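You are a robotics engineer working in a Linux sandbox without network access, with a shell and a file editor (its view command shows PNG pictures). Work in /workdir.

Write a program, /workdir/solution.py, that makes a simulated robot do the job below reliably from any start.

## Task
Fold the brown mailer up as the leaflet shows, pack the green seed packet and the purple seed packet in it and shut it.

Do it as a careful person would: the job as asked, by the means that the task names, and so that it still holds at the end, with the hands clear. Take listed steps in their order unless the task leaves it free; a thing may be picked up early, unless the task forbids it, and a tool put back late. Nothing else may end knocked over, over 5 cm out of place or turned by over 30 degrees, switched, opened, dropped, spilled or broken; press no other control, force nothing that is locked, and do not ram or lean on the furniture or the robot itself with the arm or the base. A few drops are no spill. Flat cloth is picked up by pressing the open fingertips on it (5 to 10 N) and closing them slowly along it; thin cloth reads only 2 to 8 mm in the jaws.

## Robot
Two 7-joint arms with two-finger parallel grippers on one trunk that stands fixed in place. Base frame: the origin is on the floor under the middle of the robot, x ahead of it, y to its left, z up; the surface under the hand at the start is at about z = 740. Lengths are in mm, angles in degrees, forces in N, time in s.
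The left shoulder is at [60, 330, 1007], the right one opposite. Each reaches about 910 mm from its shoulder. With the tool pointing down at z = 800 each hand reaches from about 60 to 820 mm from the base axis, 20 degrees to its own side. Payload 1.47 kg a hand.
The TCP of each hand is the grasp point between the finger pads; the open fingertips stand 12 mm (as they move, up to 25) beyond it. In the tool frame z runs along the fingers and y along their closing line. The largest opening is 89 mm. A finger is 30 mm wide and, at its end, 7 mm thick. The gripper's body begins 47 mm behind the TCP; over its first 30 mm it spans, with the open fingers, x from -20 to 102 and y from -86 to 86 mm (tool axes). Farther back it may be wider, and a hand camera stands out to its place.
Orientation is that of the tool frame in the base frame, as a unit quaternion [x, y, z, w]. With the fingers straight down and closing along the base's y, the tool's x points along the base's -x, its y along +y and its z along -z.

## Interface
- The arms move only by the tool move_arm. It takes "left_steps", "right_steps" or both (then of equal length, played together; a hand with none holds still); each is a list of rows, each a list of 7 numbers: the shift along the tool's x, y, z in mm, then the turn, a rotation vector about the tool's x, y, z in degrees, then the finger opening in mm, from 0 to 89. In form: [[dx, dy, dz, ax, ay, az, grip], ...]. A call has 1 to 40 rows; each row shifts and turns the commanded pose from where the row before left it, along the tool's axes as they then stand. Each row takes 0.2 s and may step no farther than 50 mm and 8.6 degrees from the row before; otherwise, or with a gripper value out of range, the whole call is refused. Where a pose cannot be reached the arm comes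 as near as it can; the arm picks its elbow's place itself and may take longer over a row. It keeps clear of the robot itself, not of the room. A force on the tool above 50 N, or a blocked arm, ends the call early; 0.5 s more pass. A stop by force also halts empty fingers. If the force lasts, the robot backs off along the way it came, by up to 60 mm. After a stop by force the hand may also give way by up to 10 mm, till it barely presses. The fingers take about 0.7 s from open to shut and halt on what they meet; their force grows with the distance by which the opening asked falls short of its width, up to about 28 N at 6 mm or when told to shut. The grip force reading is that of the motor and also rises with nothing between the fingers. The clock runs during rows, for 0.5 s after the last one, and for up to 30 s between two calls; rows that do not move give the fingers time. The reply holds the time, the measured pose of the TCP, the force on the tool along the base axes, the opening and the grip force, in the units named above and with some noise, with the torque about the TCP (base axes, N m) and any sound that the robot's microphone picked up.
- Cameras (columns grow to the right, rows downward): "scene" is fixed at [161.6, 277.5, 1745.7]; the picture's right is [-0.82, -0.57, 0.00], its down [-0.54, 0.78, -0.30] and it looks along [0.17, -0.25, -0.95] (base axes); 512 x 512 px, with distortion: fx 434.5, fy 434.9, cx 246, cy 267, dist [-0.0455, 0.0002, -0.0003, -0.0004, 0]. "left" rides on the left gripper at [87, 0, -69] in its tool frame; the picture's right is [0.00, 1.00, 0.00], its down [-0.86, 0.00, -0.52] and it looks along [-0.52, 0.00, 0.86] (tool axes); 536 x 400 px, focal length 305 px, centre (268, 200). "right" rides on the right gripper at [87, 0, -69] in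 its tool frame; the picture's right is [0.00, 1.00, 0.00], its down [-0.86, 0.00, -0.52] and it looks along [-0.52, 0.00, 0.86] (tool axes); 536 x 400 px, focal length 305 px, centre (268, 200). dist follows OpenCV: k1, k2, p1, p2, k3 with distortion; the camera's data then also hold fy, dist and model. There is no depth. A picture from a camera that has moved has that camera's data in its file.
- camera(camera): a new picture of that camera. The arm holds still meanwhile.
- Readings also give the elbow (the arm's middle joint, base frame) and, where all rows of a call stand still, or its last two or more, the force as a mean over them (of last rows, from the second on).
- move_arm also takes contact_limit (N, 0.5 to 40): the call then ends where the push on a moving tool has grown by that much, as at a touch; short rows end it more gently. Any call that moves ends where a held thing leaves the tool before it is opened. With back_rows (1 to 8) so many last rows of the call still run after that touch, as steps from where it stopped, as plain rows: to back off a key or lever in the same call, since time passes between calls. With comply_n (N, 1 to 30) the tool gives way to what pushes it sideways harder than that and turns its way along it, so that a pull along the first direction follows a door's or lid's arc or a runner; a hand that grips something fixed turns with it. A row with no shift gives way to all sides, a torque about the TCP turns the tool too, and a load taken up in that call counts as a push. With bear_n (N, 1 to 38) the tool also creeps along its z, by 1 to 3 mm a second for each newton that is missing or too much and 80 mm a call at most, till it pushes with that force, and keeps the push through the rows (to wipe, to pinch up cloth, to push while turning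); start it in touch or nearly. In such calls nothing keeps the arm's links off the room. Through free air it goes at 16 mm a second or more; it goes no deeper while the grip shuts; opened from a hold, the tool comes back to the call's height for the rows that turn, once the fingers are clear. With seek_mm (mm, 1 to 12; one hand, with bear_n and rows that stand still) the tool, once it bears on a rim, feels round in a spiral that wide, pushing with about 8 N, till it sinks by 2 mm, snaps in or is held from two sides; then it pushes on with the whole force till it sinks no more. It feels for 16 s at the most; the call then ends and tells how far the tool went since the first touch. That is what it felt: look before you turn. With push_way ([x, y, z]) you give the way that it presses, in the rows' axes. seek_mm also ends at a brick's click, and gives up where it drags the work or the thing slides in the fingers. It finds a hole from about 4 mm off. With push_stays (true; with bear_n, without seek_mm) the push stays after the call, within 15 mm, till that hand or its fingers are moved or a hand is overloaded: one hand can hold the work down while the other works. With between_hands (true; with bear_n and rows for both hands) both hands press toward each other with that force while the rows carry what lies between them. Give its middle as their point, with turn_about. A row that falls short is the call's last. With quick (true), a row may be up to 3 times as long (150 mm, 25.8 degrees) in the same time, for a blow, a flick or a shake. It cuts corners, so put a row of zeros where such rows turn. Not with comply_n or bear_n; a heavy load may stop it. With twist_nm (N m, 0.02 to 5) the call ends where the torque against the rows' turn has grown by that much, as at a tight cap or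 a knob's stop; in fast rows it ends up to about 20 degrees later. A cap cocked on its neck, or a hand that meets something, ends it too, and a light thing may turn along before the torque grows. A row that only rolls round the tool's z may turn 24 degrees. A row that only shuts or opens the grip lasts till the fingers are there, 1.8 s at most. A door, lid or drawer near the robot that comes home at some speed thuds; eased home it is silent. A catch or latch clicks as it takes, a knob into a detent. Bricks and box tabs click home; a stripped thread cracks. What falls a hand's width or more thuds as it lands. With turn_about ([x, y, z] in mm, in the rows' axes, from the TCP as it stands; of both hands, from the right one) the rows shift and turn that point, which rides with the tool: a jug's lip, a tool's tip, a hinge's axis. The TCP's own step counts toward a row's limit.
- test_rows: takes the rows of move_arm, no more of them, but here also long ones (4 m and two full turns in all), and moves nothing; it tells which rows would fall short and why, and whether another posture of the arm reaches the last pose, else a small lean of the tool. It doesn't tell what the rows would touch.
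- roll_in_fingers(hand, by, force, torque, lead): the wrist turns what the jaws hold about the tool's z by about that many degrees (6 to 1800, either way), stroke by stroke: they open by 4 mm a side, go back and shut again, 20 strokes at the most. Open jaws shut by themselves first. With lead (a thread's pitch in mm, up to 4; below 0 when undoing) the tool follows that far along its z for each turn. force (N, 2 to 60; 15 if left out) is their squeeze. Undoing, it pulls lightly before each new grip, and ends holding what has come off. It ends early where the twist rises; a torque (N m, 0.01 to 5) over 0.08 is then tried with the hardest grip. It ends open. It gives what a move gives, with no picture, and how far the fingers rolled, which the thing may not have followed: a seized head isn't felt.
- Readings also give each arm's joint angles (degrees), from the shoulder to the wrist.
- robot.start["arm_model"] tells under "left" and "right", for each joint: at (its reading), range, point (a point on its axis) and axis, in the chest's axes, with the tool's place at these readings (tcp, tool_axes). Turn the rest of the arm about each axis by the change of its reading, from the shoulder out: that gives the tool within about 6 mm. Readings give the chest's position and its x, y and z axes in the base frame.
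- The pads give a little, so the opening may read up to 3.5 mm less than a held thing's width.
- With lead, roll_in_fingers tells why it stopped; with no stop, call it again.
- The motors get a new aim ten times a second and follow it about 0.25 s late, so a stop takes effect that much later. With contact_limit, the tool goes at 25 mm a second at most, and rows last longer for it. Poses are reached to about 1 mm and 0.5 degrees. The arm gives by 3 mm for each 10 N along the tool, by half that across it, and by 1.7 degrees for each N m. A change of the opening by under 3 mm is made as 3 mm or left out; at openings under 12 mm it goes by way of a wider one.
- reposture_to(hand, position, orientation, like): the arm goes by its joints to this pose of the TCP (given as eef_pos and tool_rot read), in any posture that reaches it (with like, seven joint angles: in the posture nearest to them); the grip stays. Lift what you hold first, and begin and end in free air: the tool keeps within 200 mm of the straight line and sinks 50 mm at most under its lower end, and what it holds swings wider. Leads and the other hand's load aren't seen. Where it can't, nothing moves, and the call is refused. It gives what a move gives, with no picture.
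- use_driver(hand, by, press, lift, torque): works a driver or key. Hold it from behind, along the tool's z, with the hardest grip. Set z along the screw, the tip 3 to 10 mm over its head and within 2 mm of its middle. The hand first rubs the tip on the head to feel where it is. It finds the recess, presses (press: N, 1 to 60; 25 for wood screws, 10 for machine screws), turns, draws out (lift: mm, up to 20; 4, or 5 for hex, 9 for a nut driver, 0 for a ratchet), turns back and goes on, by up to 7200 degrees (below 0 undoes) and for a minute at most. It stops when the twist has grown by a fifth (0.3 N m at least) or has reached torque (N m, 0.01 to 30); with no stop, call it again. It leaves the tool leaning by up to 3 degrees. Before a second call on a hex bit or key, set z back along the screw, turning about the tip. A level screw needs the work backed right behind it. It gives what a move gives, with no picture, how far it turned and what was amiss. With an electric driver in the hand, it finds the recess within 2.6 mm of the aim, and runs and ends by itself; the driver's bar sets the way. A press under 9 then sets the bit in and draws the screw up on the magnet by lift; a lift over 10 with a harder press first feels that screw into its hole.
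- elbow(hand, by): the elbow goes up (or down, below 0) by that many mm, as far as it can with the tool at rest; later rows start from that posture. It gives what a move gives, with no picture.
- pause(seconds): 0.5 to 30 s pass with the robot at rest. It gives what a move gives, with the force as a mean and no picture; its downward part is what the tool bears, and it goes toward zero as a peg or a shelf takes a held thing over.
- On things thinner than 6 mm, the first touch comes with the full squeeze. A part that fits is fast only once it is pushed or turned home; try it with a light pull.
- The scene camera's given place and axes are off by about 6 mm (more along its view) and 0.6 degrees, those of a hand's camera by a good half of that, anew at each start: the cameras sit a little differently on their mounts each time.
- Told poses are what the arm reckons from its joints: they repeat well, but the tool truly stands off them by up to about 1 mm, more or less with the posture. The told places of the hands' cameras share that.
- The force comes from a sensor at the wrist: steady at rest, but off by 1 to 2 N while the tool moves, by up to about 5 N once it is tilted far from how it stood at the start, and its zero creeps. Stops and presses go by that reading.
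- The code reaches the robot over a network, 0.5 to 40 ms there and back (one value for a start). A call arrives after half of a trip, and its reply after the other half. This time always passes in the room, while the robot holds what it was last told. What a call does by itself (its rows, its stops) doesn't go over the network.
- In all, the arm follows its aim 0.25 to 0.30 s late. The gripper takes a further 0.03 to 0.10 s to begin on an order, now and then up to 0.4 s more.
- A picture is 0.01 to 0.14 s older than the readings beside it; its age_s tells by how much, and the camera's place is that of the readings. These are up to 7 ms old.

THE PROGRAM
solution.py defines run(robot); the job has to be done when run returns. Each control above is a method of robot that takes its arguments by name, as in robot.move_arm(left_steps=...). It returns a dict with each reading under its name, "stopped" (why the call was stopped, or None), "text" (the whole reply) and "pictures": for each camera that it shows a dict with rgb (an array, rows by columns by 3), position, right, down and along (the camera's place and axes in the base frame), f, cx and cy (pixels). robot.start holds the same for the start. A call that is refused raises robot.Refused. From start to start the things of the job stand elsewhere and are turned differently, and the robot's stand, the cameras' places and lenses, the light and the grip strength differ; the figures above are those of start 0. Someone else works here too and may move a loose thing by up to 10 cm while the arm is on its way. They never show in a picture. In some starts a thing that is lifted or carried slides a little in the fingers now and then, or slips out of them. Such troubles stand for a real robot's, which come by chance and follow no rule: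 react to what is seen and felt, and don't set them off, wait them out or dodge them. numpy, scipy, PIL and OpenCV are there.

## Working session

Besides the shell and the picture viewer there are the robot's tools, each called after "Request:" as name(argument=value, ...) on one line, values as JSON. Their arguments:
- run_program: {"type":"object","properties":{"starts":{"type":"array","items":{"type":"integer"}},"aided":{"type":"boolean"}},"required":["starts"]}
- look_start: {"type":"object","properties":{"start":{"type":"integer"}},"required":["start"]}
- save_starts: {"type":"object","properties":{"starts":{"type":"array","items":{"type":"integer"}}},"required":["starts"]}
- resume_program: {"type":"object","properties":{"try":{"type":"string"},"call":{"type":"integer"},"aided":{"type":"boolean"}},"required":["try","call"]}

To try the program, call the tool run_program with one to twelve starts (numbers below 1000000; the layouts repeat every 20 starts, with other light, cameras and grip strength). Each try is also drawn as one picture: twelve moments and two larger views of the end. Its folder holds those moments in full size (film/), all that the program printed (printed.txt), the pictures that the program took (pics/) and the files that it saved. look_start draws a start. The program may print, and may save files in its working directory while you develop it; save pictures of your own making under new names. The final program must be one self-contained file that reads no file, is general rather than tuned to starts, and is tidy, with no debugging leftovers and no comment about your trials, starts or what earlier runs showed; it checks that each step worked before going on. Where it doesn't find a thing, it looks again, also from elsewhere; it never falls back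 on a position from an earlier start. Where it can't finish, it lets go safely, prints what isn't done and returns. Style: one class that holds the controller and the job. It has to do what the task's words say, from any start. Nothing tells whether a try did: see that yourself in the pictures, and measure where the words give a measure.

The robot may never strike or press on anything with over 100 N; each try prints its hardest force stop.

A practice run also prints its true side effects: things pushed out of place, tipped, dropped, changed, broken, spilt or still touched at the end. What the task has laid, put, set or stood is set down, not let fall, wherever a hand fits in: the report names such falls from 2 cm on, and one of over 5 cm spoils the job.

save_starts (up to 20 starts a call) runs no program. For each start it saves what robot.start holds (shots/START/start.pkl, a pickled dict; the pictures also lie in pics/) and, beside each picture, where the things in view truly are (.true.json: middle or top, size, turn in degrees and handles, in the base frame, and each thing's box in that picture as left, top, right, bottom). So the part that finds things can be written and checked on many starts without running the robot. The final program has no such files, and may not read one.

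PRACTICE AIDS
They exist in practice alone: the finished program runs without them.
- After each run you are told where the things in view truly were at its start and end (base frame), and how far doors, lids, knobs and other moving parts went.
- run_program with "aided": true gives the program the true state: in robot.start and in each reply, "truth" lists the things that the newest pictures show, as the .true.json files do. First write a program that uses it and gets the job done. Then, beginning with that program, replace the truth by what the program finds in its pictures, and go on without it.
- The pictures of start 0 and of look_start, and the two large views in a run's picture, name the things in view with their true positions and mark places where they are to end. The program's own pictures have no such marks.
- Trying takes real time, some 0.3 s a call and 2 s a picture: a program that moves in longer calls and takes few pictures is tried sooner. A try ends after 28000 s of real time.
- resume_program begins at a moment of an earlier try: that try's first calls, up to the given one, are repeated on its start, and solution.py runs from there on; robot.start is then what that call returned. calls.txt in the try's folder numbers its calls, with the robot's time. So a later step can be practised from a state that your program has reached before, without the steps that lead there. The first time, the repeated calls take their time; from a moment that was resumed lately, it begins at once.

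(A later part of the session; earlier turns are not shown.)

```bash
cd /workdir; cat src/d2_finding.py
```

```text
    def glance(self, hand, *folds):
        """Measures the mailer from where the hand stands; folds are (name, low, high) to search.

        False, with nothing changed, if the picture doesn't bear the result out.
        """
        view = self.snap(hand)
        place, angles = self.place, dict(self.angles)
        for moved_away in (False, True):
            if moved_away:
                self.search([view], place, (120, 120, 48))
            self.fit([view], (14, 7))
            for name, low, high in folds:
                self.scan(view, name, low, high)
            if self.fit([view]) > 0.55:
                self.note_packets([view])
                return True
            self.place, self.angles = place, dict(angles)
        return False

    def look(self, hand, *folds):
        """Measures the mailer from above, trying other places if need be."""
        s = SIGN[hand]
        eyes = [(-15, 110 * s, 330), (-100, 130 * s, 330), (-15, 200 * s, 320), (-150, 40 * s, 360), (90, 160 * s, 350)]
        if not self.duty[OTHER[hand]]:
            self.withdraw(OTHER[hand])
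        for first in range(3):
            poses = [self.world(looking(vec(*eye), (0, 35 * s, 20), azimuth * s))
                     for eye in eyes[first:] + eyes[:first] for azimuth in (90, 50, 0, -45)]
            self.travel(hand, *(pose for pose, spare in zip(poses, self.spare(hand, poses)) if spare > 15))
            if self.glance(hand, *folds) or (first and self.glance(hand, *self.loose_folds(), *folds)):
                return
        raise RuntimeError('the mailer is not seen as it should be')

    def loose_folds(self):
        """(name, low, high) of each fold that is bent and that nothing holds at its angle."""
        return [(name, self.angles[name] - 30, min(self.angles[name] + 30, 110)) for name in NAMES
                if abs(self.angles[name]) > 10 and name not in self.locked]

    def overview(self, sides, x=440):
        """Pictures of the table from high up, each hand at the given y."""
        views = []
        for hand, y in sides.items():
            eye = vec(x, y, self.table + 450)
            self.travel(hand, *(looking(eye, eye - Z, azimuth, 89) for azimuth in (0, 30, -30)))
            views.append(self.snap(hand))
            self.set_grip(hand, 0)
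            views.append(self.snap(hand))
        return views

    def survey(self):
        """Finds the flat blank, calibrates both cameras on it, and maps the table."""
        views = []
        self.place = None
        for hand in SIGN:
            self.straighten(hand, self.home(hand))
        for left, right, x in ((270, -150, 440), (80, -330, 520), (450, 20, 520)):
            views += self.overview({'right': right, 'left': left} if right < 0 else {'left': left, 'right': right}, x)
            self.search(views[::2], vec(450, 50, 0), (280, 460, 180))
            if self.fit(views[::2], (14, 12, 9, 6, 4), calibrate=True) > 0.6:
                break
            self.place, self.mount = None, {hand: np.zeros(6) for hand in SIGN}
        else:
            raise RuntimeError('no flat mailer in sight')
        self.angles = dict.fromkeys(NAMES, 0.0)
        for hand in SIGN:
            self.withdraw(OTHER[hand])
            shoulder, middle = self.arms[hand]['point'][0], self.world((vec(60, 0, 330), np.eye(3), 0))[0]
            away = (middle - shoulder) * (1, 1, 0)
            eye = middle - max(0, np.linalg.norm(away) - 560) * unit(away)
            for way in (-1, 1):
                self.travel(hand, *(looking(eye, eye - Z, bearing(away) + way * a) for a in (70, 50, 30)))
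                views.append(self.snap(hand))
        self.balance(views)
        self.survey_views = views
        self.calibrate()
        self.blocked[:] = True
        self.note_packets(views)
        self.map_table(views)

    def balance(self, views):
        """Takes each camera's colour cast out, by the colour of the card."""
        points = carried(self.shape(), FACE_PANEL, FACE_POINT)
        for hand in SIGN:
            colours = []
            for view in (v for v in views if v['hand'] == hand):
                pixels = self.project(view, points)
                pixels = np.round(pixels[sample(view['card'], pixels) > 0.99]).astype(int)
                colours += list(view['rgb'][pixels[:, 1], pixels[:, 0]])
            if len(colours) > 50:
                self.white[hand] = vec(175, 145, 103) / np.median(colours, axis=0)
        for view in views:
            self.develop(view)

    def calibrate(self):
        if self.fit(self.survey_views, (12, 9, 6, 4, 3), calibrate=True) < 0.75:
            self.mount = {hand: np.zeros(6) for hand in SIGN}
            raise RuntimeError('the pictures of the blank do not agree')

    def map_table(self, views):
        """Marks as blocked all that no view shows to be bare table, mailer or packet."""
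        floor = np.dstack([MAP_POINTS, np.full(self.blocked.shape, self.table)])
        bare = np.any([sample(view['table'], self.project(view, floor)) > 0.9 for view in views], axis=0)
        bare = cv2.morphologyEx(np.uint8(bare), cv2.MORPH_OPEN, np.ones((2, 2), np.uint8)) > 0
        own = distance_to(map_of(np.vstack([mailer_points(self.shape())]
                                           + [packet_points(p) for p in self.packets.values()]))) < 13
        free = cv2.morphologyEx(np.uint8(bare | own), cv2.MORPH_CLOSE, np.ones((5, 5), np.uint8))
        parts = cv2.connectedComponents(free)[1]
        free = parts == map_value(parts, self.place)
        top = cv2.fillConvexPoly(np.zeros(free.shape, np.uint8), cv2.convexHull(cv2.findNonZero(np.uint8(free & bare))), 1)
        # Between the robot and the table's front edge there is neither table nor obstacle.
        front = np.where(top.any(0), top.argmax(0), len(top))
        front = np.minimum(front, np.median(front[front < len(top)]) + 4)
        self.support = distance_to(top == 0) > 8
        self.blocked = ~free & (np.arange(len(top))[:, None] > front + 1)
        self.heights = self.height_map(0)

    def height_map(self, margin):
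        """How high the hands must keep: things near free table count as low, those further in as tall."""
        inside = distance_to(distance_to(self.blocked) > margin)
        return np.where(inside > 0, np.clip(1.4 * inside, 100, 260), -2.0)

    def with_packets(self, heights, margin=5):
        held = list(self.load.values()) + self.packed
        loose = [packet_points(place) for colour, place in self.packets.items() if colour not in held]
        if not loose:
            return heights
        return np.maximum(heights, np.where(distance_to(map_of(np.vstack(loose))) <= margin, PACKET[2], -2))

    def packet_overlap(self, view, outline, middle, axes):
        """Intersection over union of a blob's outline and a packet's, as the view would show it."""
        hull = cv2.convexHull(np.float32(self.project(view, middle + (CORNERS * PACKET / 2) @ axes.T)))
        shared = cv2.intersectConvexConvex(hull, outline)[0]
        return shared / (cv2.contourArea(hull) + cv2.contourArea(outline) - shared + 1e-9)

    @staticmethod
    def blobs(view, colour):
        """Convex outlines of the patches of a colour."""
        mask = cv2.morphologyEx(np.uint8(view[colour]), cv2.MORPH_OPEN, np.ones((2, 2), np.uint8))
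        mask = cv2.morphologyEx(mask, cv2.MORPH_CLOSE, np.ones((7, 7), np.uint8))
        hulls = map(cv2.convexHull, cv2.findContours(mask, cv2.RETR_EXTERNAL, cv2.CHAIN_APPROX_SIMPLE)[0])
        return [np.float32(hull) for hull in hulls if cv2.contourArea(hull) > 600]

    @staticmethod
    def climb(score, start, step):
        """The values near start with the best score, and that score."""
        simplex = start + np.vstack([np.zeros(len(start)), np.diag(step)])
        best = minimize(lambda v: -score(v), start, method='Nelder-Mead',
                        options=dict(initial_simplex=simplex, xatol=0.2, fatol=1e-3))
        return best.x, -best.fun

    def in_mailer(self, x, y):
        return (turn(Z, -self.place[2]) @ vec(x - self.place[0], y - self.place[1], 0))[:2]

    def in_box(self, x, y):
        return bool(np.all(np.abs(self.in_mailer(x, y)) < (49, 72)))

    def floor_at(self, x, y):
        """The height of what a packet lies on there."""
        return self.table + self.in_box(x, y) * (CARD + PACKET[2] * len(self.packed))

    def find_packet(self, view, colour):
        """(match, place) for each packet of a colour that a view shows lying flat, the best first."""
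        found = []
        for outline in self.blobs(view, colour):
            corners = outline.reshape(-1, 2)
            middle = corners.mean(0)
            ray = vec(*(middle - (view['cx'], view['cy'])) / view['f'], 1) @ view['axes']
            x, y = self.place[:2]
            for _ in range(2):
                z = self.floor_at(x, y) + PACKET[2] / 2
                x, y, _ = view['position'] + ray * (z - view['position'][2]) / min(ray[2], -0.1)
            ring = middle + (corners - middle) * 1.25
            if sum(sample(view[key], ring) for key in ('table', 'card')).mean() < 0.5 and not self.in_box(x, y):
                continue

            def score(v):
                return self.packet_overlap(view, outline, vec(v[0], v[1], z), turn(Z, v[2]))

            start = max((vec(x, y, yaw) for yaw in range(0, 180, 20)), key=score)
            if score(start) > 0.4:
                place, match = self.climb(score, start, (6, 6, 10))
                if match > (0.7 if self.in_box(x, y) else 0.84):
                    found.append((match, place))
        return sorted(found, key=lambda f: -f[0])

    def note_packets(self, views):
        """Keeps the places of the loose packets up to date."""
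        for colour in COLOURS:
            if colour not in self.packed and colour not in self.load.values():
                found = [f for view in views for f in self.find_packet(view, colour)]
                if found:
                    self.packets[colour] = max(found, key=lambda f: f[0])[1]

    # --------------------------------------------------------------------------- planning

    def postures(self, hand, poses, places):
        """For mailer-frame poses at each place: the degrees to spare, and the arm's links in that frame."""
        turns, origins = turn(Z, places[:, 2])[:, None], places * (1, 1, 0) + self.table * Z
        positions = spread(np.array([p[0] for p in poses]), places) + self.table * Z
        joints, spare = self.solve(hand, positions.reshape(-1, 3),
                                   (turns @ np.array([p[1] for p in poses])).reshape(-1, 3, 3))
        spare = spare.reshape(len(places), -1).min(1)
        spare[np.ptp(joints[:, 6].reshape(len(places), -1), axis=1) > 150] = -1
        links = self.links(hand, joints).reshape(len(places), len(poses), -1, 3)
        return spare, (links - origins[:, None, None]) @ turns

    def workable(self, hand, strokes, places, least):
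        """Those places at which the arms can make the strokes, with so many degrees and mm to spare."""
        for poses, hold in strokes:
            if not len(places):
                break
            spare, links = self.postures(hand, poses, places)
            if hold:
                other_spare, other_links = self.postures(OTHER[hand], [hold], places)
                rooms = [arm_room(hand_boxes(pose), links[:, k], hand_boxes(hold), other_links[:, 0]) - 10
                         for k, pose in enumerate(poses)]
                spare = np.min([spare, other_spare, *rooms], axis=0)
            places = places[spare > least]
        return places

    def is_flat(self):
        return self.angles['front wall'] < 45

    def carriers(self, place):
        """The hands that can take the mailer to a place: both while it is flat, else one, or none."""
        places = self.place + np.linspace(0, 1, 4)[:, None] * (place - self.place)
        if self.is_flat():
            return list(SIGN) * (len(self.workable('left', [([slide_hold(1)], slide_hold(-1))], places, 3)) == 4)
        for hand in sorted(SIGN, key=lambda h: (self.duty[h] != 'pinch', -SIGN[h] * place[1])):
            poses = [self.world(wall_pinch(SIGN[hand], bool(self.packed)), p) for p in places]
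            if self.postures(hand, [self.local(pose) for pose in poses], self.place[None])[0][0] > 8:
                return [hand]
        return []

    def best_place(self, step, side, heights, least):
        """(cost, place, points swept) for the nearest place with room and reach for a step, or None."""
        strokes, feet = needs(step, SIGN[side])
        body = np.maximum(mailer_points(folded(self.angles))[::3], (-np.inf, -np.inf, 0))
        cloud = np.vstack([body] + [box_points(hand_boxes(pose), CORNERS)
                                    for poses, hold in strokes for pose in poses + [hold] if pose])
        places = np.vstack([self.place, grid(np.arange(280, 561, 15), np.arange(-200, 361, 15), np.arange(-40, 61, 10))])
        places = places[map_value(self.support, spread(np.c_[feet, np.zeros(len(feet))], places)).all(1)]
        for place in self.shunned:
            places = places[apart(places, place) > 45]
        for points in (cloud[::7], cloud):
            places = places[(points[:, 2] + 1 > map_value(heights, spread(points, places))).all(1)]
        for batch in np.array_split(places[np.argsort(apart(places, self.place))], len(places) // 60 + 1):
            for place in self.workable(side, strokes, batch, least):
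                # On its way the flat blank may turn less than the hands do.
                shares = np.linspace(0, 1, 6)[:, None]
                shares = np.vstack([shares * (1, 1, 1), shares * (0.9, 0.9, 0.6 if self.is_flat() else 1)])
                passed = spread(body, self.place + shares * (place - self.place))
                crossed = (passed[..., 2] < map_value(heights, passed)).sum(1)
                if apart(place, self.place) == 0 or (crossed.max() <= crossed[0] and self.carriers(place)):
                    return apart(place, self.place), place, np.vstack([*passed, spread(cloud, place)[0]])
        return None

    def station(self, step, sides):
        """Puts the mailer where one of these hands can do a step, and returns that hand.

        Packets that leave no such place are moved out of the way first.
        """
        for spare_packets, margin, least in ((True, 10, 15), (True, 8, 9), (False, 10, 12), (False, 3, 6)):
            heights = self.height_map(margin)
            heights = self.with_packets(heights, margin + 3) if spare_packets else heights
            plans = {side: self.best_place(step, side, heights, least) for side in sides}
            plans = {side: plan for side, plan in plans.items() if plan}
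            if plans:
                break
        else:
            raise RuntimeError('there is no room on the table for this step')
        side = min(plans, key=lambda s: plans[s][0] + 60 * (self.duty[s] == 'pinch'))
        cost, place, swept = plans[side]
        if not spare_packets:
            room = distance_to(map_of(swept[swept[:, 2] < PACKET[2] + 8]))
            for colour in list(self.packets):
                if colour not in self.packed and map_value(room, packet_points(self.packets[colour])).min() < 16:
                    self.park(colour, room, place)
        for _ in range(5):
            if cost < 12 or not self.carriers(place):
                break
            self.bring(place)
            cost = apart(self.place, place)
        if cost > 20:
            raise RuntimeError('the mailer does not follow the hands')
        return side
```

```bash
cd /workdir; cat src/b_poses.py
```

```text
# ------------------------------------------------------------------------------ hand poses

def down(azimuth):
    """Tool axes with the fingers straight down and the camera on the side of the azimuth."""
    return turn(Z, azimuth) @ np.diag([1.0, -1.0, -1.0])


def lean(azimuth, tilt):
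    """Rotation that leans the hand's body toward the azimuth."""
    return turn((-sind(azimuth), cosd(azimuth), 0), tilt)


def tips_at(point, axes, opening=0, toward=None, out=0):
    """Pose with the middle of the fingertips at a point.

    With toward, it is the tip of the finger that lies that way, out mm behind its pad.
    """
    aside = 0 if toward is None else (opening / 2 + out) * np.sign(axes[:, 1] @ toward)
    return vec(*point) - axes @ vec(0, aside, reach(opening)), axes, opening


def lowest_tip(pose):
    """The middle of the lowest edge of the fingertips."""
    position, axes, opening = pose
    corners = position + grid((-15, 15), (-opening / 2 - 5, opening / 2 + 5), [reach(opening)]) @ axes.T
    return corners[corners[:, 2] < corners[:, 2].min() + 2].mean(0)


def pressing(point, axes, opening):
    return vec(*point) - lowest_tip((np.zeros(3), axes, opening)), axes, opening


def moved(pose, shift):
    return pose[0] + shift, pose[1], pose[2]


def opened(pose, opening):
    return pose[0], pose[1], opening


def swung(pose, pivot, rotation):
    return pivot + rotation @ (pose[0] - pivot), rotation @ pose[1], pose[2]


def looking(eye, target, azimuth, opening=0):
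    """Pose whose camera looks from eye at target, the picture's top toward the azimuth."""
    along = unit(vec(*target) - eye)
    right = unit(np.cross(along, (cosd(azimuth), sind(azimuth), 0)))
    axes = np.array([right, np.cross(along, right), along]).T @ CAMERA_AXES
    return vec(*eye) - axes @ CAMERA_AT, axes, opening


# Poses in the mailer frame. s is +1 for the left hand or side and -1 for the right.

BASE_HOLD = pressing((42, 0, CARD), lean(0, 41) @ down(0), 89)
FRONT_HINGE = vec(-49, 0, CARD / 2)
FRONT_RETREAT = vec(-35, 0, 45)


def wall_pinch(s, full=False):
    """In a full box the fingers stay above the packets."""
    return tips_at((-49, 40 * s, 47 if full else 28), lean(90 * s, 15) @ down(90 * s))


def slide_hold(s):
    return pressing((0, 105 * s, CARD), down(0), 0)


def back_hold(s):
    return pressing((84, 45 * s, CARD), lean(90 * s, 20) @ lean(0, 25) @ down(0), 0)


def side_hold(s):
    return pressing((0, 172 * s, CARD), lean(90 * s, 12) @ down(90 * s), 60)


def rim_hold(s):
    return tips_at((-5, 86.5 * s, 62), lean(90 * s, 20) @ down(90 * s), 60)


def front_bite(s):
    """One pad against the edge of the flat front wall."""
    return tips_at((-109, 30 * s, 0), lean(180, 2.5) @ down(-90 * s), 89, -X)


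def edge_raised(bite, angle):
    """The bite with the front wall lifted; the hand leans back, away from the one that holds."""
    edge = bite[0] - vec(44.5, 0, reach(89))
    return moved(swung(bite, edge, lean(180, angle / 5)), (60 - 60 * cosd(angle), 0, 60 * sind(angle) + 1))


def front_push(s, angle):
    """One finger driving the front wall over: first by its edge, then on its face."""
    axes = lean(180, 20) @ down(-90 * s)
    along, under = vec(-cosd(angle), 0, sind(angle)), vec(-sind(angle), 0, -cosd(angle))
    hinge = FRONT_HINGE + Y * np.interp(angle, (60, 120), (30 * s, 0))
    if angle < 70:
        return tips_at(hinge + 60 * along + CARD / 2 * under + 12 * axes[:, 2], axes, 50, -X)
    return tips_at(hinge + 47 * along + CARD / 2 * under, axes, 24, -X)


def base_raised(pinch, angle):
    """The pinch on the front wall, with the base swung up about the back wall's crease."""
    shift = 98 * vec(1 - cosd(angle), 0, sind(angle))
    return moved(swung(pinch, FRONT_HINGE, turn(Y, 0.4 * angle)), shift)


def back_push(s, angle):
    """Shut fingers driving the back wall over: by the wing while the lid is in the way."""
    axes = lean(0, 20) @ down(90 * s)
    along, under = vec(cosd(angle), 0, sind(angle)), vec(sind(angle), 0, -cosd(angle))
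    hinge = vec(49, s * np.interp(angle, (110, 130), (95, 0)), CARD / 2) + CARD / 2 * under
    if angle < 72:
        return tips_at(hinge + 143 * along + 20 * axes[:, 2], axes, 0, -X, 12)
    radius = np.interp(angle, (110, 135), (123, 47))
    return tips_at(hinge + radius * along, axes, 0, -X, np.interp(angle, (72, 110), (12, 6)))


def back_entry(s, angle):
    """The way in under the wing."""
    return [moved(back_push(s, angle), shift) for shift in ((14, 55 * s, 10), (14, 0, 0))]


def back_retreat(s):
    return [moved(back_push(s, 135), shift) for shift in ((0, 0, 0), (50, 20 * s, 20), (105, 60 * s, 45))]


def back_righting(s):
    """From above, behind the wing, and on till the back wall stands upright."""
    behind = moved(back_push(s, 72), 14 * X)
    return [moved(behind, 50 * Z), behind, back_push(s, 85), back_push(s, 104)]


def flap_follower(angle, radius):
    """Where a fingertip 30 mm wide is while it swings a flap about an upright crease.

    Returns its distances in from the panel that bears the flap and out from the crease.
    """
    corner = -15 if angle <= 90 else 15
    return (radius * sind(angle) - CARD / 2 * cosd(angle) + corner,
            radius * cosd(angle) + CARD / 2 * sind(angle))


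def ear_push(s, end, angle):
    """end is -1 for the front ear and +1 for the back ear."""
    inward, out = flap_follower(angle, 34 if angle <= 90 else np.interp(angle, (135, 155), (20, 30)))
    return tips_at((end * (49 - inward), s * (79.2 + out), 10), lean(90 * s, 45) @ down(180))


def ear_entry(s, end, angle):
    return moved(ear_push(s, end, angle), (0, 25 * s, 70))


def wing_push(s, angle, lid):
    inward, out = flap_follower(angle, 34)
    give = -5 * cosd(angle) * (angle > 15) - 40 * sind(lid)
    return tips_at((49 - inward + give, s * (70.4 + out), 102), lean(90 * s, 55) @ down(180))


def side_pose(s, v, z, tilt, opening):
    """The tip of the inner finger at (v, z) in the cross-section of a side wall."""
    return tips_at((-16, s * v, z), lean(90 * s, tilt) @ down(180), opening, -s * Y, 3)


def side_sweep(s):
    """Shut fingers go under the inner wall, stand the side up and tip the inner wall inward."""
    way = ((220, 26), (187, 26), (177, 48), (152.5, 80.5), (117, 99.5), (82, 97), (67, 89), (57.5, 82), (51.5, 74.5))
    return [side_pose(s, v, z, 45, 0) for v, z in way]


def side_backed(s, v, z, tilt):
    """The inner finger at (v, z), with the outer one against the upright wall."""
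    room = 80.5 - v
    return side_pose(s, v, z, tilt, (room / cosd(tilt) if tilt > 0 else room * cosd(tilt) - (64 - z) * sind(tilt)) - 3)


def side_catch(s):
    """The open fingers stand the sprung side up again, the inner one passing over it."""
    way = ((145, 71, 20, 60), (100, 72, 22, 60), (70, 72, 24, 60), (48, 70, 24, 60), (35, 70, 24, 52))
    return [side_pose(s, *point) for point in way] + [side_backed(s, 33, 68, 22)]


def rim_crease(s):
    """Pressed close to the rim, the side bends at the rim's outer crease alone."""
    way = ((40, 68, 22), (44, 64, 20), (45.5, 60, 17), (47, 56.5, 15), (48.5, 53, 14))
    return [side_backed(s, *point) for point in way]


def side_roll(s):
    """The inner finger rolls the inner wall down over the ears.

    It slides toward the rim meanwhile, as a fingertip that is dragged the other way curls up.
    """
    way = ((46, 63, 18), (27, 72, 22), (27.5, 58, 17), (33, 46.5, 11), (41, 38, 4), (51, 31, -3), (47, 21.5, -6),
           (52, 19.5, -6), (58, 19, -5), (63, 18, -4))
    return [side_backed(s, *point) for point in way]


def side_clamp(s):
    return [tips_at((-16, s * v, 18), lean(90 * s, tilt) @ down(180)) for v, tilt in ((73.5, -3.5), (75, 0))]


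def over_rim(s):
    return [tips_at((-18, 74 * s, 94), down(azimuth * s)) for azimuth in (110, 90, 60, 140)]


def upright(angle):
    """Direction in the lid's cross-section, leaning from the vertical toward the front."""
    return vec(-sind(angle), 0, cosd(angle))


LID_HINGE = vec(49, 0, 62.5)
LID_LENGTH = 94.5


def flap_pinch(s, lid, tilt, opening=0):
    point = LID_HINGE + LID_LENGTH * upright(lid) + 22 * upright(tilt) + 5 * s * Y
    return tips_at(point, lean(180, tilt) @ down(90 * s), opening)


def lid_push(lid):
    """Shut fingers behind the lid."""
    u, _, z = LID_HINGE + 80 * upright(lid) + CARD / 2 * upright(lid - 90)
    return tips_at((max(u, 50.5 - LID_LENGTH * sind(lid)) + 15.5, 0, z), down(0))


def lid_lift(lid, flap):
    """Shut fingers in front of the flap's end."""
    return tips_at(LID_HINGE + LID_LENGTH * upright(lid) + 53 * upright(lid + flap) - vec(15, 0, 20), down(0))


def tuck_grip(s, lid, flap, tilt, radius=35, slack=0):
    """One fingertip on the flap and the other on the lid, so that the opening sets the bend."""
    point = LID_HINGE + LID_LENGTH * upright(lid) + radius * upright(lid + flap) \
        + CARD / 2 * upright(lid + flap - 90)
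    normal = upright(lid - 90)
    opening = (CARD / 2 - (point - LID_HINGE) @ normal) / (upright(tilt - 90) @ normal)
    point = point + slack / 2 * upright(tilt + 90) + 5 * s * Y
    return tips_at(point, lean(180, tilt) @ down(90 * s), min(89, opening + slack), -X)


def tuck_way(s, lid=0):
    """The flap is bent past the square, so that its end comes down inside the front wall."""
    way = ((33, 76, -14), (37, 89, -5), (42, 102, 3), (47, 113, 10), (53, 117, 15), (59, 116, 18),
           (64, 112, 20, 32))
    return [tuck_grip(s, *point) for point in way if point[0] > min(lid, 50) - 3]


def lid_press(s, lid, radius, tilt, opening=75):
    """The back finger on the lid, the front finger clear of the front wall."""
    point = LID_HINGE + radius * upright(lid) + CARD / 2 * upright(lid - 90) + 5 * s * Y
    return tips_at(point, lean(180, tilt) @ down(90 * s), opening, X)


def lid_way(s):
    """The fingers open by degrees, or the lid would spring back before the hand follows it."""
    way = ((65, 53, 20, 49), (66, 53, 19.5, 54), (67, 53, 19, 59), (68, 53, 18, 64), (69, 54, 16, 69), (71, 56, 14),
           (76, 65, 7), (83, 75, 0), (87, 80, 0))
    return [lid_press(s, *point) for point in way]


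def packet_grip(x, y, yaw, bottom, opening):
    """Fingers on the long sides of a packet; the hand leans toward its camera, clear of the lid."""
    position, axes, _ = tips_at((x, y, bottom + 7), lean(yaw, 15) @ down(yaw), PACKET[1])
    return position, axes, opening


def needs(step, s):
    """What a step asks of the mailer's place, done by the hand on the side s.

    Returns that hand's strokes, each with the pose of the hand that holds meanwhile, and the
    points under which there has to be table.
    """
    pinch, base = wall_pinch(-s, step == 'wing'), [(-40, -60), (-40, 60), (45, -60), (45, 60)]
    wing = [moved(wing_push(s, 0, 0), (14, 40 * s, 10)), wing_push(s, 165, 0)]
    if step == 'front':
        push = [moved(front_bite(s), 70 * Z), front_bite(s)] + [front_push(s, a) for a in (15, 90, 150)]
        push.append(moved(front_push(s, 65), FRONT_RETREAT))
        return [(push, BASE_HOLD)], base + [(-120, 15 * s), (-120, 45 * s)]
    if step == 'back':
        swing = [base_raised(wall_pinch(s), a) for a in (0, 50, 100)]
        push = back_entry(s, 20) + [back_push(s, a) for a in (70, 110, 145)] + back_retreat(s)[1:]
        return ([(swing, back_hold(-s)), (swing[:1], side_hold(-s)), (push, side_hold(-s))],
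                base + [(-35, -175 * s), (35, -175 * s)])
    if step == 'ears':
        return [([ear_entry(s, end, -50), ear_push(s, end, -50), ear_push(s, end, 165)], pinch)
                for end in (-1, 1)], base
    if step == 'side':
        sweep = side_sweep(s)
        strokes = ([moved(sweep[0], 60 * Z), sweep[0], sweep[4], sweep[-1]],
                   side_catch(s)[::2] + side_roll(s)[2::3], back_righting(s)[::3])
        return [(stroke, pinch) for stroke in strokes], base
    if step == 'wing':
        return [(wing, pinch)], base
    if step == 'lid':
        crease = [moved(flap_pinch(s, 0, 20, 56), (-17, 0, 47)), flap_pinch(s, 0, 0, 56), flap_pinch(s, -90, 30)]
        push = [moved(lid_push(-47), (14, 0, 70)), lid_push(70)]
        tuck = [tuck_grip(s, 30, 62, -20), tuck_way(s)[-1], lid_way(s)[-1]]
        return [(stroke, rim_hold(-s)) for stroke in (wing, crease, push, tuck)], base
    carry = [packet_grip(0, v, 180, z, 52) for v, z in ((165 * s, 25), (-12, 82), (0, CARD))]
    return [(carry, None)], base


# ------------------------------------------------------------------------- map of the table

CELL = 5
MAP_CORNER = vec(0, -800)
MAP_POINTS = (grid(np.arange(200), np.arange(320)) * CELL + MAP_CORNER).reshape(200, 320, 2)


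def map_value(image, points):
    cells = np.round((points[..., :2] - MAP_CORNER) / CELL).astype(int)
    return image[np.clip(cells[..., 0], 0, image.shape[0] - 1), np.clip(cells[..., 1], 0, image.shape[1] - 1)]


def map_of(points):
    image = np.zeros(MAP_POINTS.shape[:2], np.uint8)
    cells = np.round((points[..., :2].reshape(-1, 2) - MAP_CORNER) / CELL).astype(int)
    image[tuple(np.clip(cells, 0, np.array(image.shape) - 1).T)] = 1
    return image > 0


def distance_to(mask):
    return CELL * cv2.distanceTransform(np.uint8(~mask), cv2.DIST_L2, 5)


def packet_points(place):
    return spread(grid(np.linspace(-40, 40, 17), np.linspace(-26, 26, 11), [PACKET[2]]), place)[0]
```

```bash
cd /workdir; cat dev/tail.py; cat dev/mk2.py; grep -n -i "free way\|step\|fail" runs/076_start201/notes.txt | head -40
```

```text
# ======================================================================= development harness
import base64, builtins, pickle, time, traceback, zlib
NOTES = []


def print(*a):
    text = ' '.join(map(str, a)); NOTES.append(text)
    if not text.startswith(('  [', '==', '  calib', '  packets', '    ')) or 'FAILS' in text or 'park' in text or 'thud' in text or ('stopped=' in text and 'held thing' not in text and 'stopped=None' not in text):
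        builtins.print(text[:500])

np.set_printoptions(precision=1, suppress=True, linewidth=200)
TRUE_NAME = {'lid wing': 'wing', 'wall top': 'rim', 'outer wall': 'wall', 'tuck flap': 'flap', 'tuck': 'flap'}
SHORT = lambda n: ''.join(w[0] for w in n.split()).upper().replace('LW', 'LWi' if 'wing' in n else 'LW').replace('RW', 'RWi' if 'wing' in n else 'RW')


def digest(truth):
    things = truth['things'] if isinstance(truth, dict) else (truth or [])
    out = dict(angles={}, packets=[], place=None)
    for t in things:
        n = t['name']
        if n == 'brown mailer':
            out['place'] = vec(*t['centre'][:2], wrap(t['yaw'] + 90)); out['tilt'] = t['tilt']
        elif n == 'seed packet':
            out['packets'].append((*t['centre'], t['yaw'] + 90, t['tilt']))
        elif n.startswith('brown mailer') and 'now' in t:
            n = n[13:]
            for a, b in TRUE_NAME.items():
                n = n.replace(a, b)
            out['angles'][n] = t['now']
    return out


class Proxy:
    def __init__(s, robot, n):
        s.r, s.n, s.start, s.Refused, s.truth, s.t, s.log, s.last = robot, n, robot.start, robot.Refused, None, 0, [], robot.start

    def __getattr__(s, name):
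        def call(**k):
            if TESTROWS and name == 'move_arm' and max(map(len, (v for v in k.values() if isinstance(v, list)))) > 8:
                s.n += 1
                t = s.r.test_rows(**{a: b for a, b in k.items() if a.endswith('steps')})
                'every row' in t['text'] or builtins.print(s.n, t['text'][:300])
            s.n += 1
            try:
                r = getattr(s.r, name)(**k)
            except s.Refused as e:
                s.n -= 1; print(f'[{s.n}] REFUSED {name} {str(e)[:200]}', vec(*k.get('like', [])), vec(*s.last[k['hand'] + '_joint angles']) if 'like' in k else ''); raise
            s.last = r if 'left_eef_pos' in r else getattr(s, 'last')
            s.t = r.get('time_s', s.t)
            if name == 'test_rows':
                if 'every row' not in r['text']:
                    print(f"  [{s.n}] test_rows {r['text'][:130]}")
            elif name == 'camera':
                s.truth = r.get('truth')
            else:
                import inspect
                where = '<'.join(f.function for f in inspect.stack(0)[1:8] if f.function not in ('call', 'move', 'go', 'nudge', 'perform', 'run', 'job'))
                s.log.append(f"{s.n} {s.t:.0f}s {where} " + ' | '.join(
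                    f"{h[0]} {vec(*r[h + '_eef_pos'])} w{r[h + '_width']:.1f} F{vec(*r[h + '_wrist_force'])}" for h in SIGN) + f" {r.get('stopped') or ''} {'CLICK' * ('click' in r['text'])}")
                if r.get('stopped') and 'contact_limit' not in k or 'heard' in r['text'] or 'out of reach' in r['text']:
                    t = r['text']
                    print(f"  [{s.n}] {where}: stopped={r.get('stopped')}", t[t.find('heard'):][:40].split('\n')[0] if 'heard' in t else '', [l for l in t.split('\n') if 'out of reach' in l] or '', *([vec(*r[h + '_joint angles']) for h in SIGN] if 'out of reach' in t else []))
            return r
        return call


class Dev(Packer):
    KEYS = ('arms', 'aim', 'zero', 'duty', 'load', 'white', 'mount', 'table', 'blocked', 'support', 'heights', 'place', 'angles', 'packets', 'packed', 'done', 'seated', 'locked')

    def read_arm(self, hand):
        return None if STATE else super().read_arm(hand)

    def snap(self, hand):
        view = super().snap(hand)
        view['n'] = self.robot.n
        self.seen.append(dict(n=self.robot.n, hand=hand, hands=view['hands'], truth=digest(self.robot.truth), poses={h: self.measured(h) for h in SIGN},
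                              **pickle.loads(pickle.dumps({k: getattr(self, k) for k in ('place', 'angles', 'mount', 'white', 'table', 'packets', 'packed', 'load')}))))
        return view

    def fit(self, *a, **k):
        self.q = super().fit(*a, **k)
        return self.q

    def compare(self, text):
        t = digest(self.robot.truth)
        text += f' q={self.q:.2f} at {self.place}'
        if t['place'] is not None:
            text += f" err {self.place - t['place']}" + (f" tilt {t['tilt']}" if t['tilt'] else '')
        text += ' ' + ' '.join(f"{SHORT(n)}={self.angles[n]:.0f}/{a:.0f}" for n, a in t['angles'].items() if abs(self.angles[n] - a) > (7 if n.endswith(('rim', 'inner wall')) else 3.5) or n in self.asked)
        if not t['angles']:
            text += ' '.join(f"{SHORT(n)}={self.angles[n]:.0f}" for n in self.asked)
        print(text)

    def glance(self, hand, *folds):
        ok = super().glance(hand, *folds)
        self.asked = [f[0] for f in folds]
        self.seen[-1]['folds'] = folds
        self.compare(f"  [{self.robot.n}] {hand[0]} {'sees' if ok else 'FAILS'}")
        return ok

    def move(self, paths, *a, **k):
        r = super().move(paths, *a, **k)
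        import inspect
        stack = [f.function for f in inspect.stack(0)[1:9]]
        if PEEK and set(stack) & set(PEEK) and not {'travel', 'withdraw', 'look', 'pinch', 'bring'} & set(stack):
            hand = next(iter(paths))
            self.robot.camera(camera=hand); t = digest(self.robot.truth); self.seen.append(dict(n=self.robot.n, hand=hand, truth=t, hands=[hand_boxes(self.measured(h)) for h in SIGN],
                **pickle.loads(pickle.dumps({k: getattr(self, k) for k in ('place', 'angles', 'mount', 'white', 'table', 'packets', 'packed', 'load')}))))
            now = {SHORT(n): round(a) for n, a in t['angles'].items()}
            if t['place'] is not None:
                now['at'] = (*np.round(t['place']).astype(int).tolist(), t['tilt'])
            new = {k: v for k, v in now.items() if self.peeked.get(k) != v}; self.peeked.update(now)
            p = self.local(self.measured(hand))
            print(f"    {self.robot.n} {hand[0]} tip{p[0] + p[1][:, 2] * reach(p[2])} w{p[2]:.1f} F{self.force(hand)}", *(f'{k}={v}' for k, v in sorted(new.items())))
        return r

    def calibrate(self):
        try:
            super().calibrate()
        finally:
            self.asked = []
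            self.compare(f"  calibrated table {self.table:.1f} {self.mount['left']} {self.mount['right']}")

    def bring(self, place):
        print(f'  [{self.robot.n}] bring {self.place} -> {place} by {self.carriers(place)}')
        super().bring(place)

    def park(self, colour, *a):
        print(f'  [{self.robot.n}] park {colour} from {self.packets[colour]}')
        super().park(colour, *a)
        print(f'  [{self.robot.n}] parked at {self.packets[colour]}', digest(self.robot.truth)['packets'])

    def seat_in_hand(self, hand):
        r = super().seat_in_hand(hand)
        print(f'  [{self.robot.n}] in hand {vec(*r)}', digest(self.robot.truth)['packets'])
        return r

    def back_off(self):
        print('    ', ' < '.join(f'{f.name}:{f.lineno}' for f in traceback.extract_tb(__import__('sys').exc_info()[2])[:0:-1] if f.name != 'call'), f'[{self.robot.n}]')
        self.fails += 1
        if self.fails > MAX_FAILS:
            raise KeyboardInterrupt
        super().back_off()

    def job(self):
        self.seen, self.fails, self.asked, self.q, first = [], 0, [], 0, 0
        self.peeked = {}
        if STATE:
            state = pickle.loads(zlib.decompress(base64.b64decode(STATE)))
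            first, self.robot.n = state.pop('step'), state.pop('n')
            self.__dict__.update(state)
        try:
            for i, (title, step) in list(enumerate(self.steps()))[first:LAST + 1]:
                print(f'== {i} {title} call {self.robot.n} t={self.robot.t:.0f} cpu={time.process_time():.0f}')
                if not self.perform(title, step):
                    print('GAVE UP'); break
                if self.robot.log[-1].split()[0] != str(self.robot.n):
                    self.reading = self.robot.pause(seconds=0.5)
                pickle.dump({**{k: getattr(self, k) for k in self.KEYS}, 'step': i + 1, 'n': self.robot.n}, open(f'state{i + 1}.pkl', 'wb'))
                if i == 0:
                    print('  packets', self.packets, 'white', self.white)
            else:
                if LAST >= len(self.steps()) - 1:
                    for hand in SIGN:
                        self.withdraw(hand)
                    print(f'ALL DONE t={self.robot.t:.0f} cpu={time.process_time():.0f}')
        except KeyboardInterrupt:
            print('too many failures')
        except Exception:
            print(traceback.format_exc())
        open('notes.txt', 'w').write('\n'.join(NOTES) + '\n')
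        pickle.dump(self.seen, open('seen.pkl', 'wb'))
        open('log.txt', 'w').write('\n'.join(self.robot.log) + '\n')


def run(robot):
    Dev(Proxy(robot, 0)).job()
"""mk2.py [last=N] [fails=N] [from=RUN:STEP] | final : builds solution.py"""
import sys, glob, zlib, base64, pickle
o = dict(a.split('=') for a in sys.argv[1:] if '=' in a)
src = ''.join(open(f'/workdir/src/{n}.py').read() for n in ('a_geometry', 'b_poses', 'c_motion', 'd_vision', 'd2_finding', 'e_job'))
if 'final' not in sys.argv:
    state = None
    if 'from' in o:
        run, step = o['from'].split(':'); raw = open(glob.glob(f'/workdir/runs/{run}*/state{step}.pkl')[0], 'rb').read()
        state = base64.b64encode(zlib.compress(raw)).decode(); print('resume', glob.glob(f'/workdir/runs/{run}*/state{step}.pkl')[0], 'call', pickle.loads(raw)['n'])
    src += f"\nLAST = {o.get('last', 99)}\nMAX_FAILS = {o.get('fails', 0)}\nPEEK = {o['peek'].split(',') if 'peek' in o else None}\nTESTROWS = {o.get('testrows', 0)}\nSTATE = {state!r}\n" + open('/workdir/dev/tail.py').read()
    if 'patch' in o:
        src += open(f"/workdir/dev/{o['patch']}.py").read()
open('/workdir/solution.py', 'w').write(src); compile(src, 's', 'exec')
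32:fold the first side: the left hand finds no free way
63:  [555] r FAILS q=0.50 at [549.5 -16.5 -19.5] err [ 0.5 -3.5  0.5] 
83:shut the lid: the left hand finds no free way
```

```bash
cd /workdir; cat runs/076_start201/notes.txt | cut -c1-220
```

```text
== 0 find the mailer call 0 t=0 cpu=0
  calibrated table 740.0 [ 0.1 -4.4 -3.   0.2 -0.5 -0.3] [-4.4  1.4 -2.5  0.   0.4 -0.4] q=0.91 at [347.9  56.5 -10.8] err [-0.1 -2.5  0.2] 
  packets {'green': array([ 433.6, -176.7,   57.7]), 'purple': array([ 539.5, -215.7,   39.3])} white {'left': array([1.1, 1.1, 1.1]), 'right': array([1.2, 1.2, 1.1])}
== 1 fold the front wall up call 39 t=56 cpu=3
  [45] l sees q=0.79 at [337.9  61.4 -10.6] err [-10.1   2.4   0.4] 
  [49] l sees q=0.76 at [337.4  61.6 -10.8] err [-10.6   2.6   0.2] 
  [60] r sees q=0.96 at [348.2  56.2 -11. ] err [-0.8 -2.8 -0. ] 
  [83] r sees q=0.90 at [352.1  54.4 -10. ] err [-0.9 -2.6  0. ] FW=89/88
== 2 fold the back wall up call 87 t=134 cpu=4
  [93] l sees q=0.93 at [353.4  54.7  -9.7] err [ 2.4 -3.3  0.3] FW=87/88 BW=0/0
  [93] bring [353.4  54.7  -9.7] -> [355.  55.   0.] by ['left']
  [98] l sees q=0.87 at [352.6  52.3  -9.7] err [ 1.6 -5.7  0.3] 
  [114] r sees q=0.96 at [353.9  54.9  -0.3] err [-1.1 -2.1 -0.3] 
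  [118] r sees q=0.95 at [353.9  54.9  -0.3] err [-1.1 -2.1 -0.3] 
  [138] r sees q=0.95 at [355.2  54.7  -0.2] err [-0.8 -2.3 -0.2] tilt 1 BW=34/31
  [154] l sees q=0.90 at [358.5  54.4   0.3] err [ 3.5 -2.6  0.3] 
  [168] l sees q=0.86 at [358.4  54.1   0.4] err [ 3.4 -2.9  0.4] BW=88/87
  [183] let_go<fold_back: stopped=stopped in row 3 (right hand): the held thing left the tool; the commanded pose is now the measured one  
== 3 turn the first two ears in call 185 t=279 cpu=7
  [185] bring [358.4  54.1   0.4] -> [400.  70. -10.] by ['left']
  [196] r sees q=0.90 at [399.1  70.9  -9.8] err [-1.9 -1.1  0.2] 
  [200] r sees q=0.90 at [399.3  70.7  -9.9] err [-1.7 -1.3  0.1] RFE=-15/-15
  [216] r sees q=0.98 at [400.5  70.9 -10.1] err [-0.5 -1.1 -0.1] RFE=93/95 RBE=92/91
== 4 turn the other two ears in call 217 t=346 cpu=9
  [217] bring [400.5  70.9 -10.1] -> [385.  55. -10.] by ['left']
  [229] r sees q=0.98 at [384.1  54.7  -9.9] err [-0.9 -1.3  0.1] 
  [245] l sees q=0.83 at [388.5  53.4 -10.2] err [ 1.5 -2.6 -0.2] LFE=-14/-13
  [261] l sees q=0.96 at [390.4  52.   -9.7] err [ 2.4 -4.   0.3] LFE=94/96 LBE=94/96
== 5 fold the first side call 262 t=430 cpu=12
  [262] park green from [ 431.4 -175.2   57.2]
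  [272] in hand [ 0.8 -0.6] [(432.0, -174.0, 749.0, 238.0, 0), (543.0, -213.0, 749.0, 39.0, 0)]
fold the first side: the left hand finds no free way
     travel:898 < park:1834 < park:2175 < station:1396 < take_up:1588 < fold_side:1630 [273]
  [293] l sees q=0.96 at [389.9  52.1  -9.8] err [ 2.9 -3.9  0.2] LW=0/0
  [293] park green from [ 435.8 -169.2   58.5]
  [303] in hand [-7.3  5.8] [(434.0, -176.0, 749.0, 238.0, 0), (543.0, -213.0, 749.0, 39.0, 0)]
  [312] parked at [ 391.3 -262.9   11.4] [(395.0, -260.0, 749.0, 192.0, 0), (543.0, -213.0, 749.0, 39.0, 0)]
  [312] bring [389.9  52.1  -9.8] -> [520. 100. -20.] by ['left']
  [316] l sees q=0.76 at [388.9  51.5  -9.6] err [ 1.9 -4.5  0.4] 
  [332] r sees q=0.93 at [521.8 103.3 -19.8] err [-1.2 -0.7  0.2] 
  [336] r sees q=0.95 at [521.6 103.1 -19.9] err [-1.4 -0.9  0.1] 
  [340] r sees q=0.95 at [521.8 103.1 -19.9] err [-1.2 -0.9  0.1] RFE=96/95 RBE=90/90
  [358] r sees q=0.81 at [522.7 103.8 -19.6] err [-1.3 -1.2  0.4] 
  [388] drag_tab_down<fold_side: stopped=None heard: click 
  [398] r sees q=0.83 at [521.9 103.6 -19.5] err [-1.1 -0.4  0.5] 
  [411] r sees q=0.85 at [521.6 103.6 -19.3] err [-1.4 -0.4  0.7] 
== 6 fold the second side call 412 t=690 cpu=39
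  [412] bring [521.6 103.6 -19.3] -> [520. -80.  20.] by ['left']
  [424] r sees q=0.79 at [518.5 -80.1  19.3] err [-1.5 -1.1  0.3] 
  [440] l sees q=0.96 at [524.5 -82.2  19.1] err [ 3.5 -2.2  0.1] 
  [444] l sees q=0.94 at [525.  -82.2  19.1] err [ 4.  -2.2  0.1] LFE=94/95 LBE=96/95
  [458] l sees q=0.95 at [526.3 -82.   19.3] err [ 4.3 -3.   0.3] 
  [488] drag_tab_down<fold_side: stopped=None heard: click 
  [498] l sees q=0.91 at [527.6 -83.5  19.4] err [ 3.6 -2.5  0.4] 
  [512] l sees q=0.94 at [526.8 -82.7  19.1] err [ 2.8 -2.7  0.1] 
== 7 pack the green packet call 513 t=849 cpu=45
  [513] bring [526.8 -82.7  19.1] -> [550. -20. -20.] by ['right']
  [523] l sees q=0.76 at [550.3 -16.3 -19.5] err [ 1.3 -3.3  0.5] 
  [532] l sees q=0.84 at [549.6 -16.4 -19.4] err [ 0.6 -3.4  0.6] 
  [542] in hand [-7.   4.9] [(395.0, -264.0, 749.0, 191.0, 0), (543.0, -213.0, 749.0, 39.0, 0)]
  [545] l sees q=0.84 at [549.5 -16.5 -19.5] err [ 0.5 -3.5  0.5] 
  [551] in hand [0.5 0.1] [(492.0, -171.0, 777.0, -20.0, 0), (543.0, -213.0, 749.0, 39.0, 0)]
  [555] r FAILS q=0.50 at [549.5 -16.5 -19.5] err [ 0.5 -3.5  0.5] 
  [557] in hand [ 0.3 -0.9] [(543.0, -15.0, 832.0, -20.0, 0), (543.0, -213.0, 749.0, 39.0, 0)]
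  [568] r sees q=0.85 at [549.4 -14.1 -19.9] err [-1.6 -0.1  0.1] 
== 8 pack the purple packet call 572 t=935 cpu=48
  [578] l sees q=0.77 at [551.8 -16.7 -19.4] err [ 0.8 -2.7  0.6] 
  [587] in hand [-0.5  9.1] [(557.0, -18.0, 752.0, -20.0, 0), (543.0, -212.0, 749.0, 39.0, 0)]
  [590] l sees q=0.77 at [551.9 -16.8 -19.3] err [ 0.9 -2.8  0.7] 
  [597] in hand [-3.4  4.5] [(557.0, -18.0, 752.0, -20.0, 0), (496.0, -172.0, 777.0, -20.0, 0)]
  [601] r sees q=0.57 at [552.6 -14.2 -19.8] err [ 1.6 -0.2  0.2] 
  [603] in hand [-4.5  3.7] [(557.0, -18.0, 752.0, -20.0, 0), (537.0, -11.0, 831.0, -19.0, 0)]
  [613] r sees q=0.83 at [549.9 -14.  -19.9] err [-1.1 -1.   0.1] 
== 9 fold the first wing call 617 t=1006 cpu=50
  [617] bring [549.9 -14.  -19.9] -> [505. -20.   0.] by ['right']
  [621] r sees q=0.82 at [548.6 -12.1 -20. ] err [-2.4  0.9 -0. ] 
  [635] l sees q=0.85 at [509.6 -23.    0.2] err [ 2.6 -4.   0.2] 
  [649] r sees q=0.86 at [508.9 -19.6   0.3] err [-1.1 -0.6  0.3] 
  [658] r sees q=0.90 at [509.4 -19.1   0.2] err [-1.6 -1.1  0.2] L=-2/-1
== 10 shut the lid call 659 t=1076 cpu=53
  [676] l sees q=0.83 at [514.1 -22.    0.9] err [ 3.1 -4.  -0.1] 
  [685] l sees q=0.88 at [515.1 -21.7   1.2] err [ 3.1 -3.7  0.2] L=-2/-1 LWi=99/101
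shut the lid: the left hand finds no free way
     travel:898 < tip_lid:1969 < shut:1926 [693]
  [695] draw_out<back_off<back_off: stopped=stopped in row 3 (right hand): the held thing left the tool; the commanded pose is now the measured one  
  [702] l sees q=0.82 at [515.3 -21.2   1.4] err [ 2.3 -3.2  0.4] F=66/65 L=-40/-38
  [702] bring [515.3 -21.2   1.4] -> [505.  25.   0.] by ['left']
  [706] l sees q=0.68 at [514.2 -22.3   1.2] err [ 1.2 -4.3  0.2] 
  [721] r sees q=0.78 at [503.1  27.7   0.7] err [-1.9 -1.3  0.7] 
  [739] l sees q=0.72 at [508.1  24.8   0.6] err [ 2.1 -4.2  0.6] 
  [749] l sees q=0.79 at [506.9  25.8  -0. ] err [ 0.9 -3.2 -0. ] L=31/29 F=62/64
  [759] bear<let_go: stopped=stopped in row 1 (right hand): the held thing left the tool; the commanded pose is now the measured one  
  [772] l sees q=0.78 at [507.4  26.4   0.4] err [ 1.4 -3.6  0.4] L=86/92 F=86/88
ALL DONE t=1258 cpu=59
```

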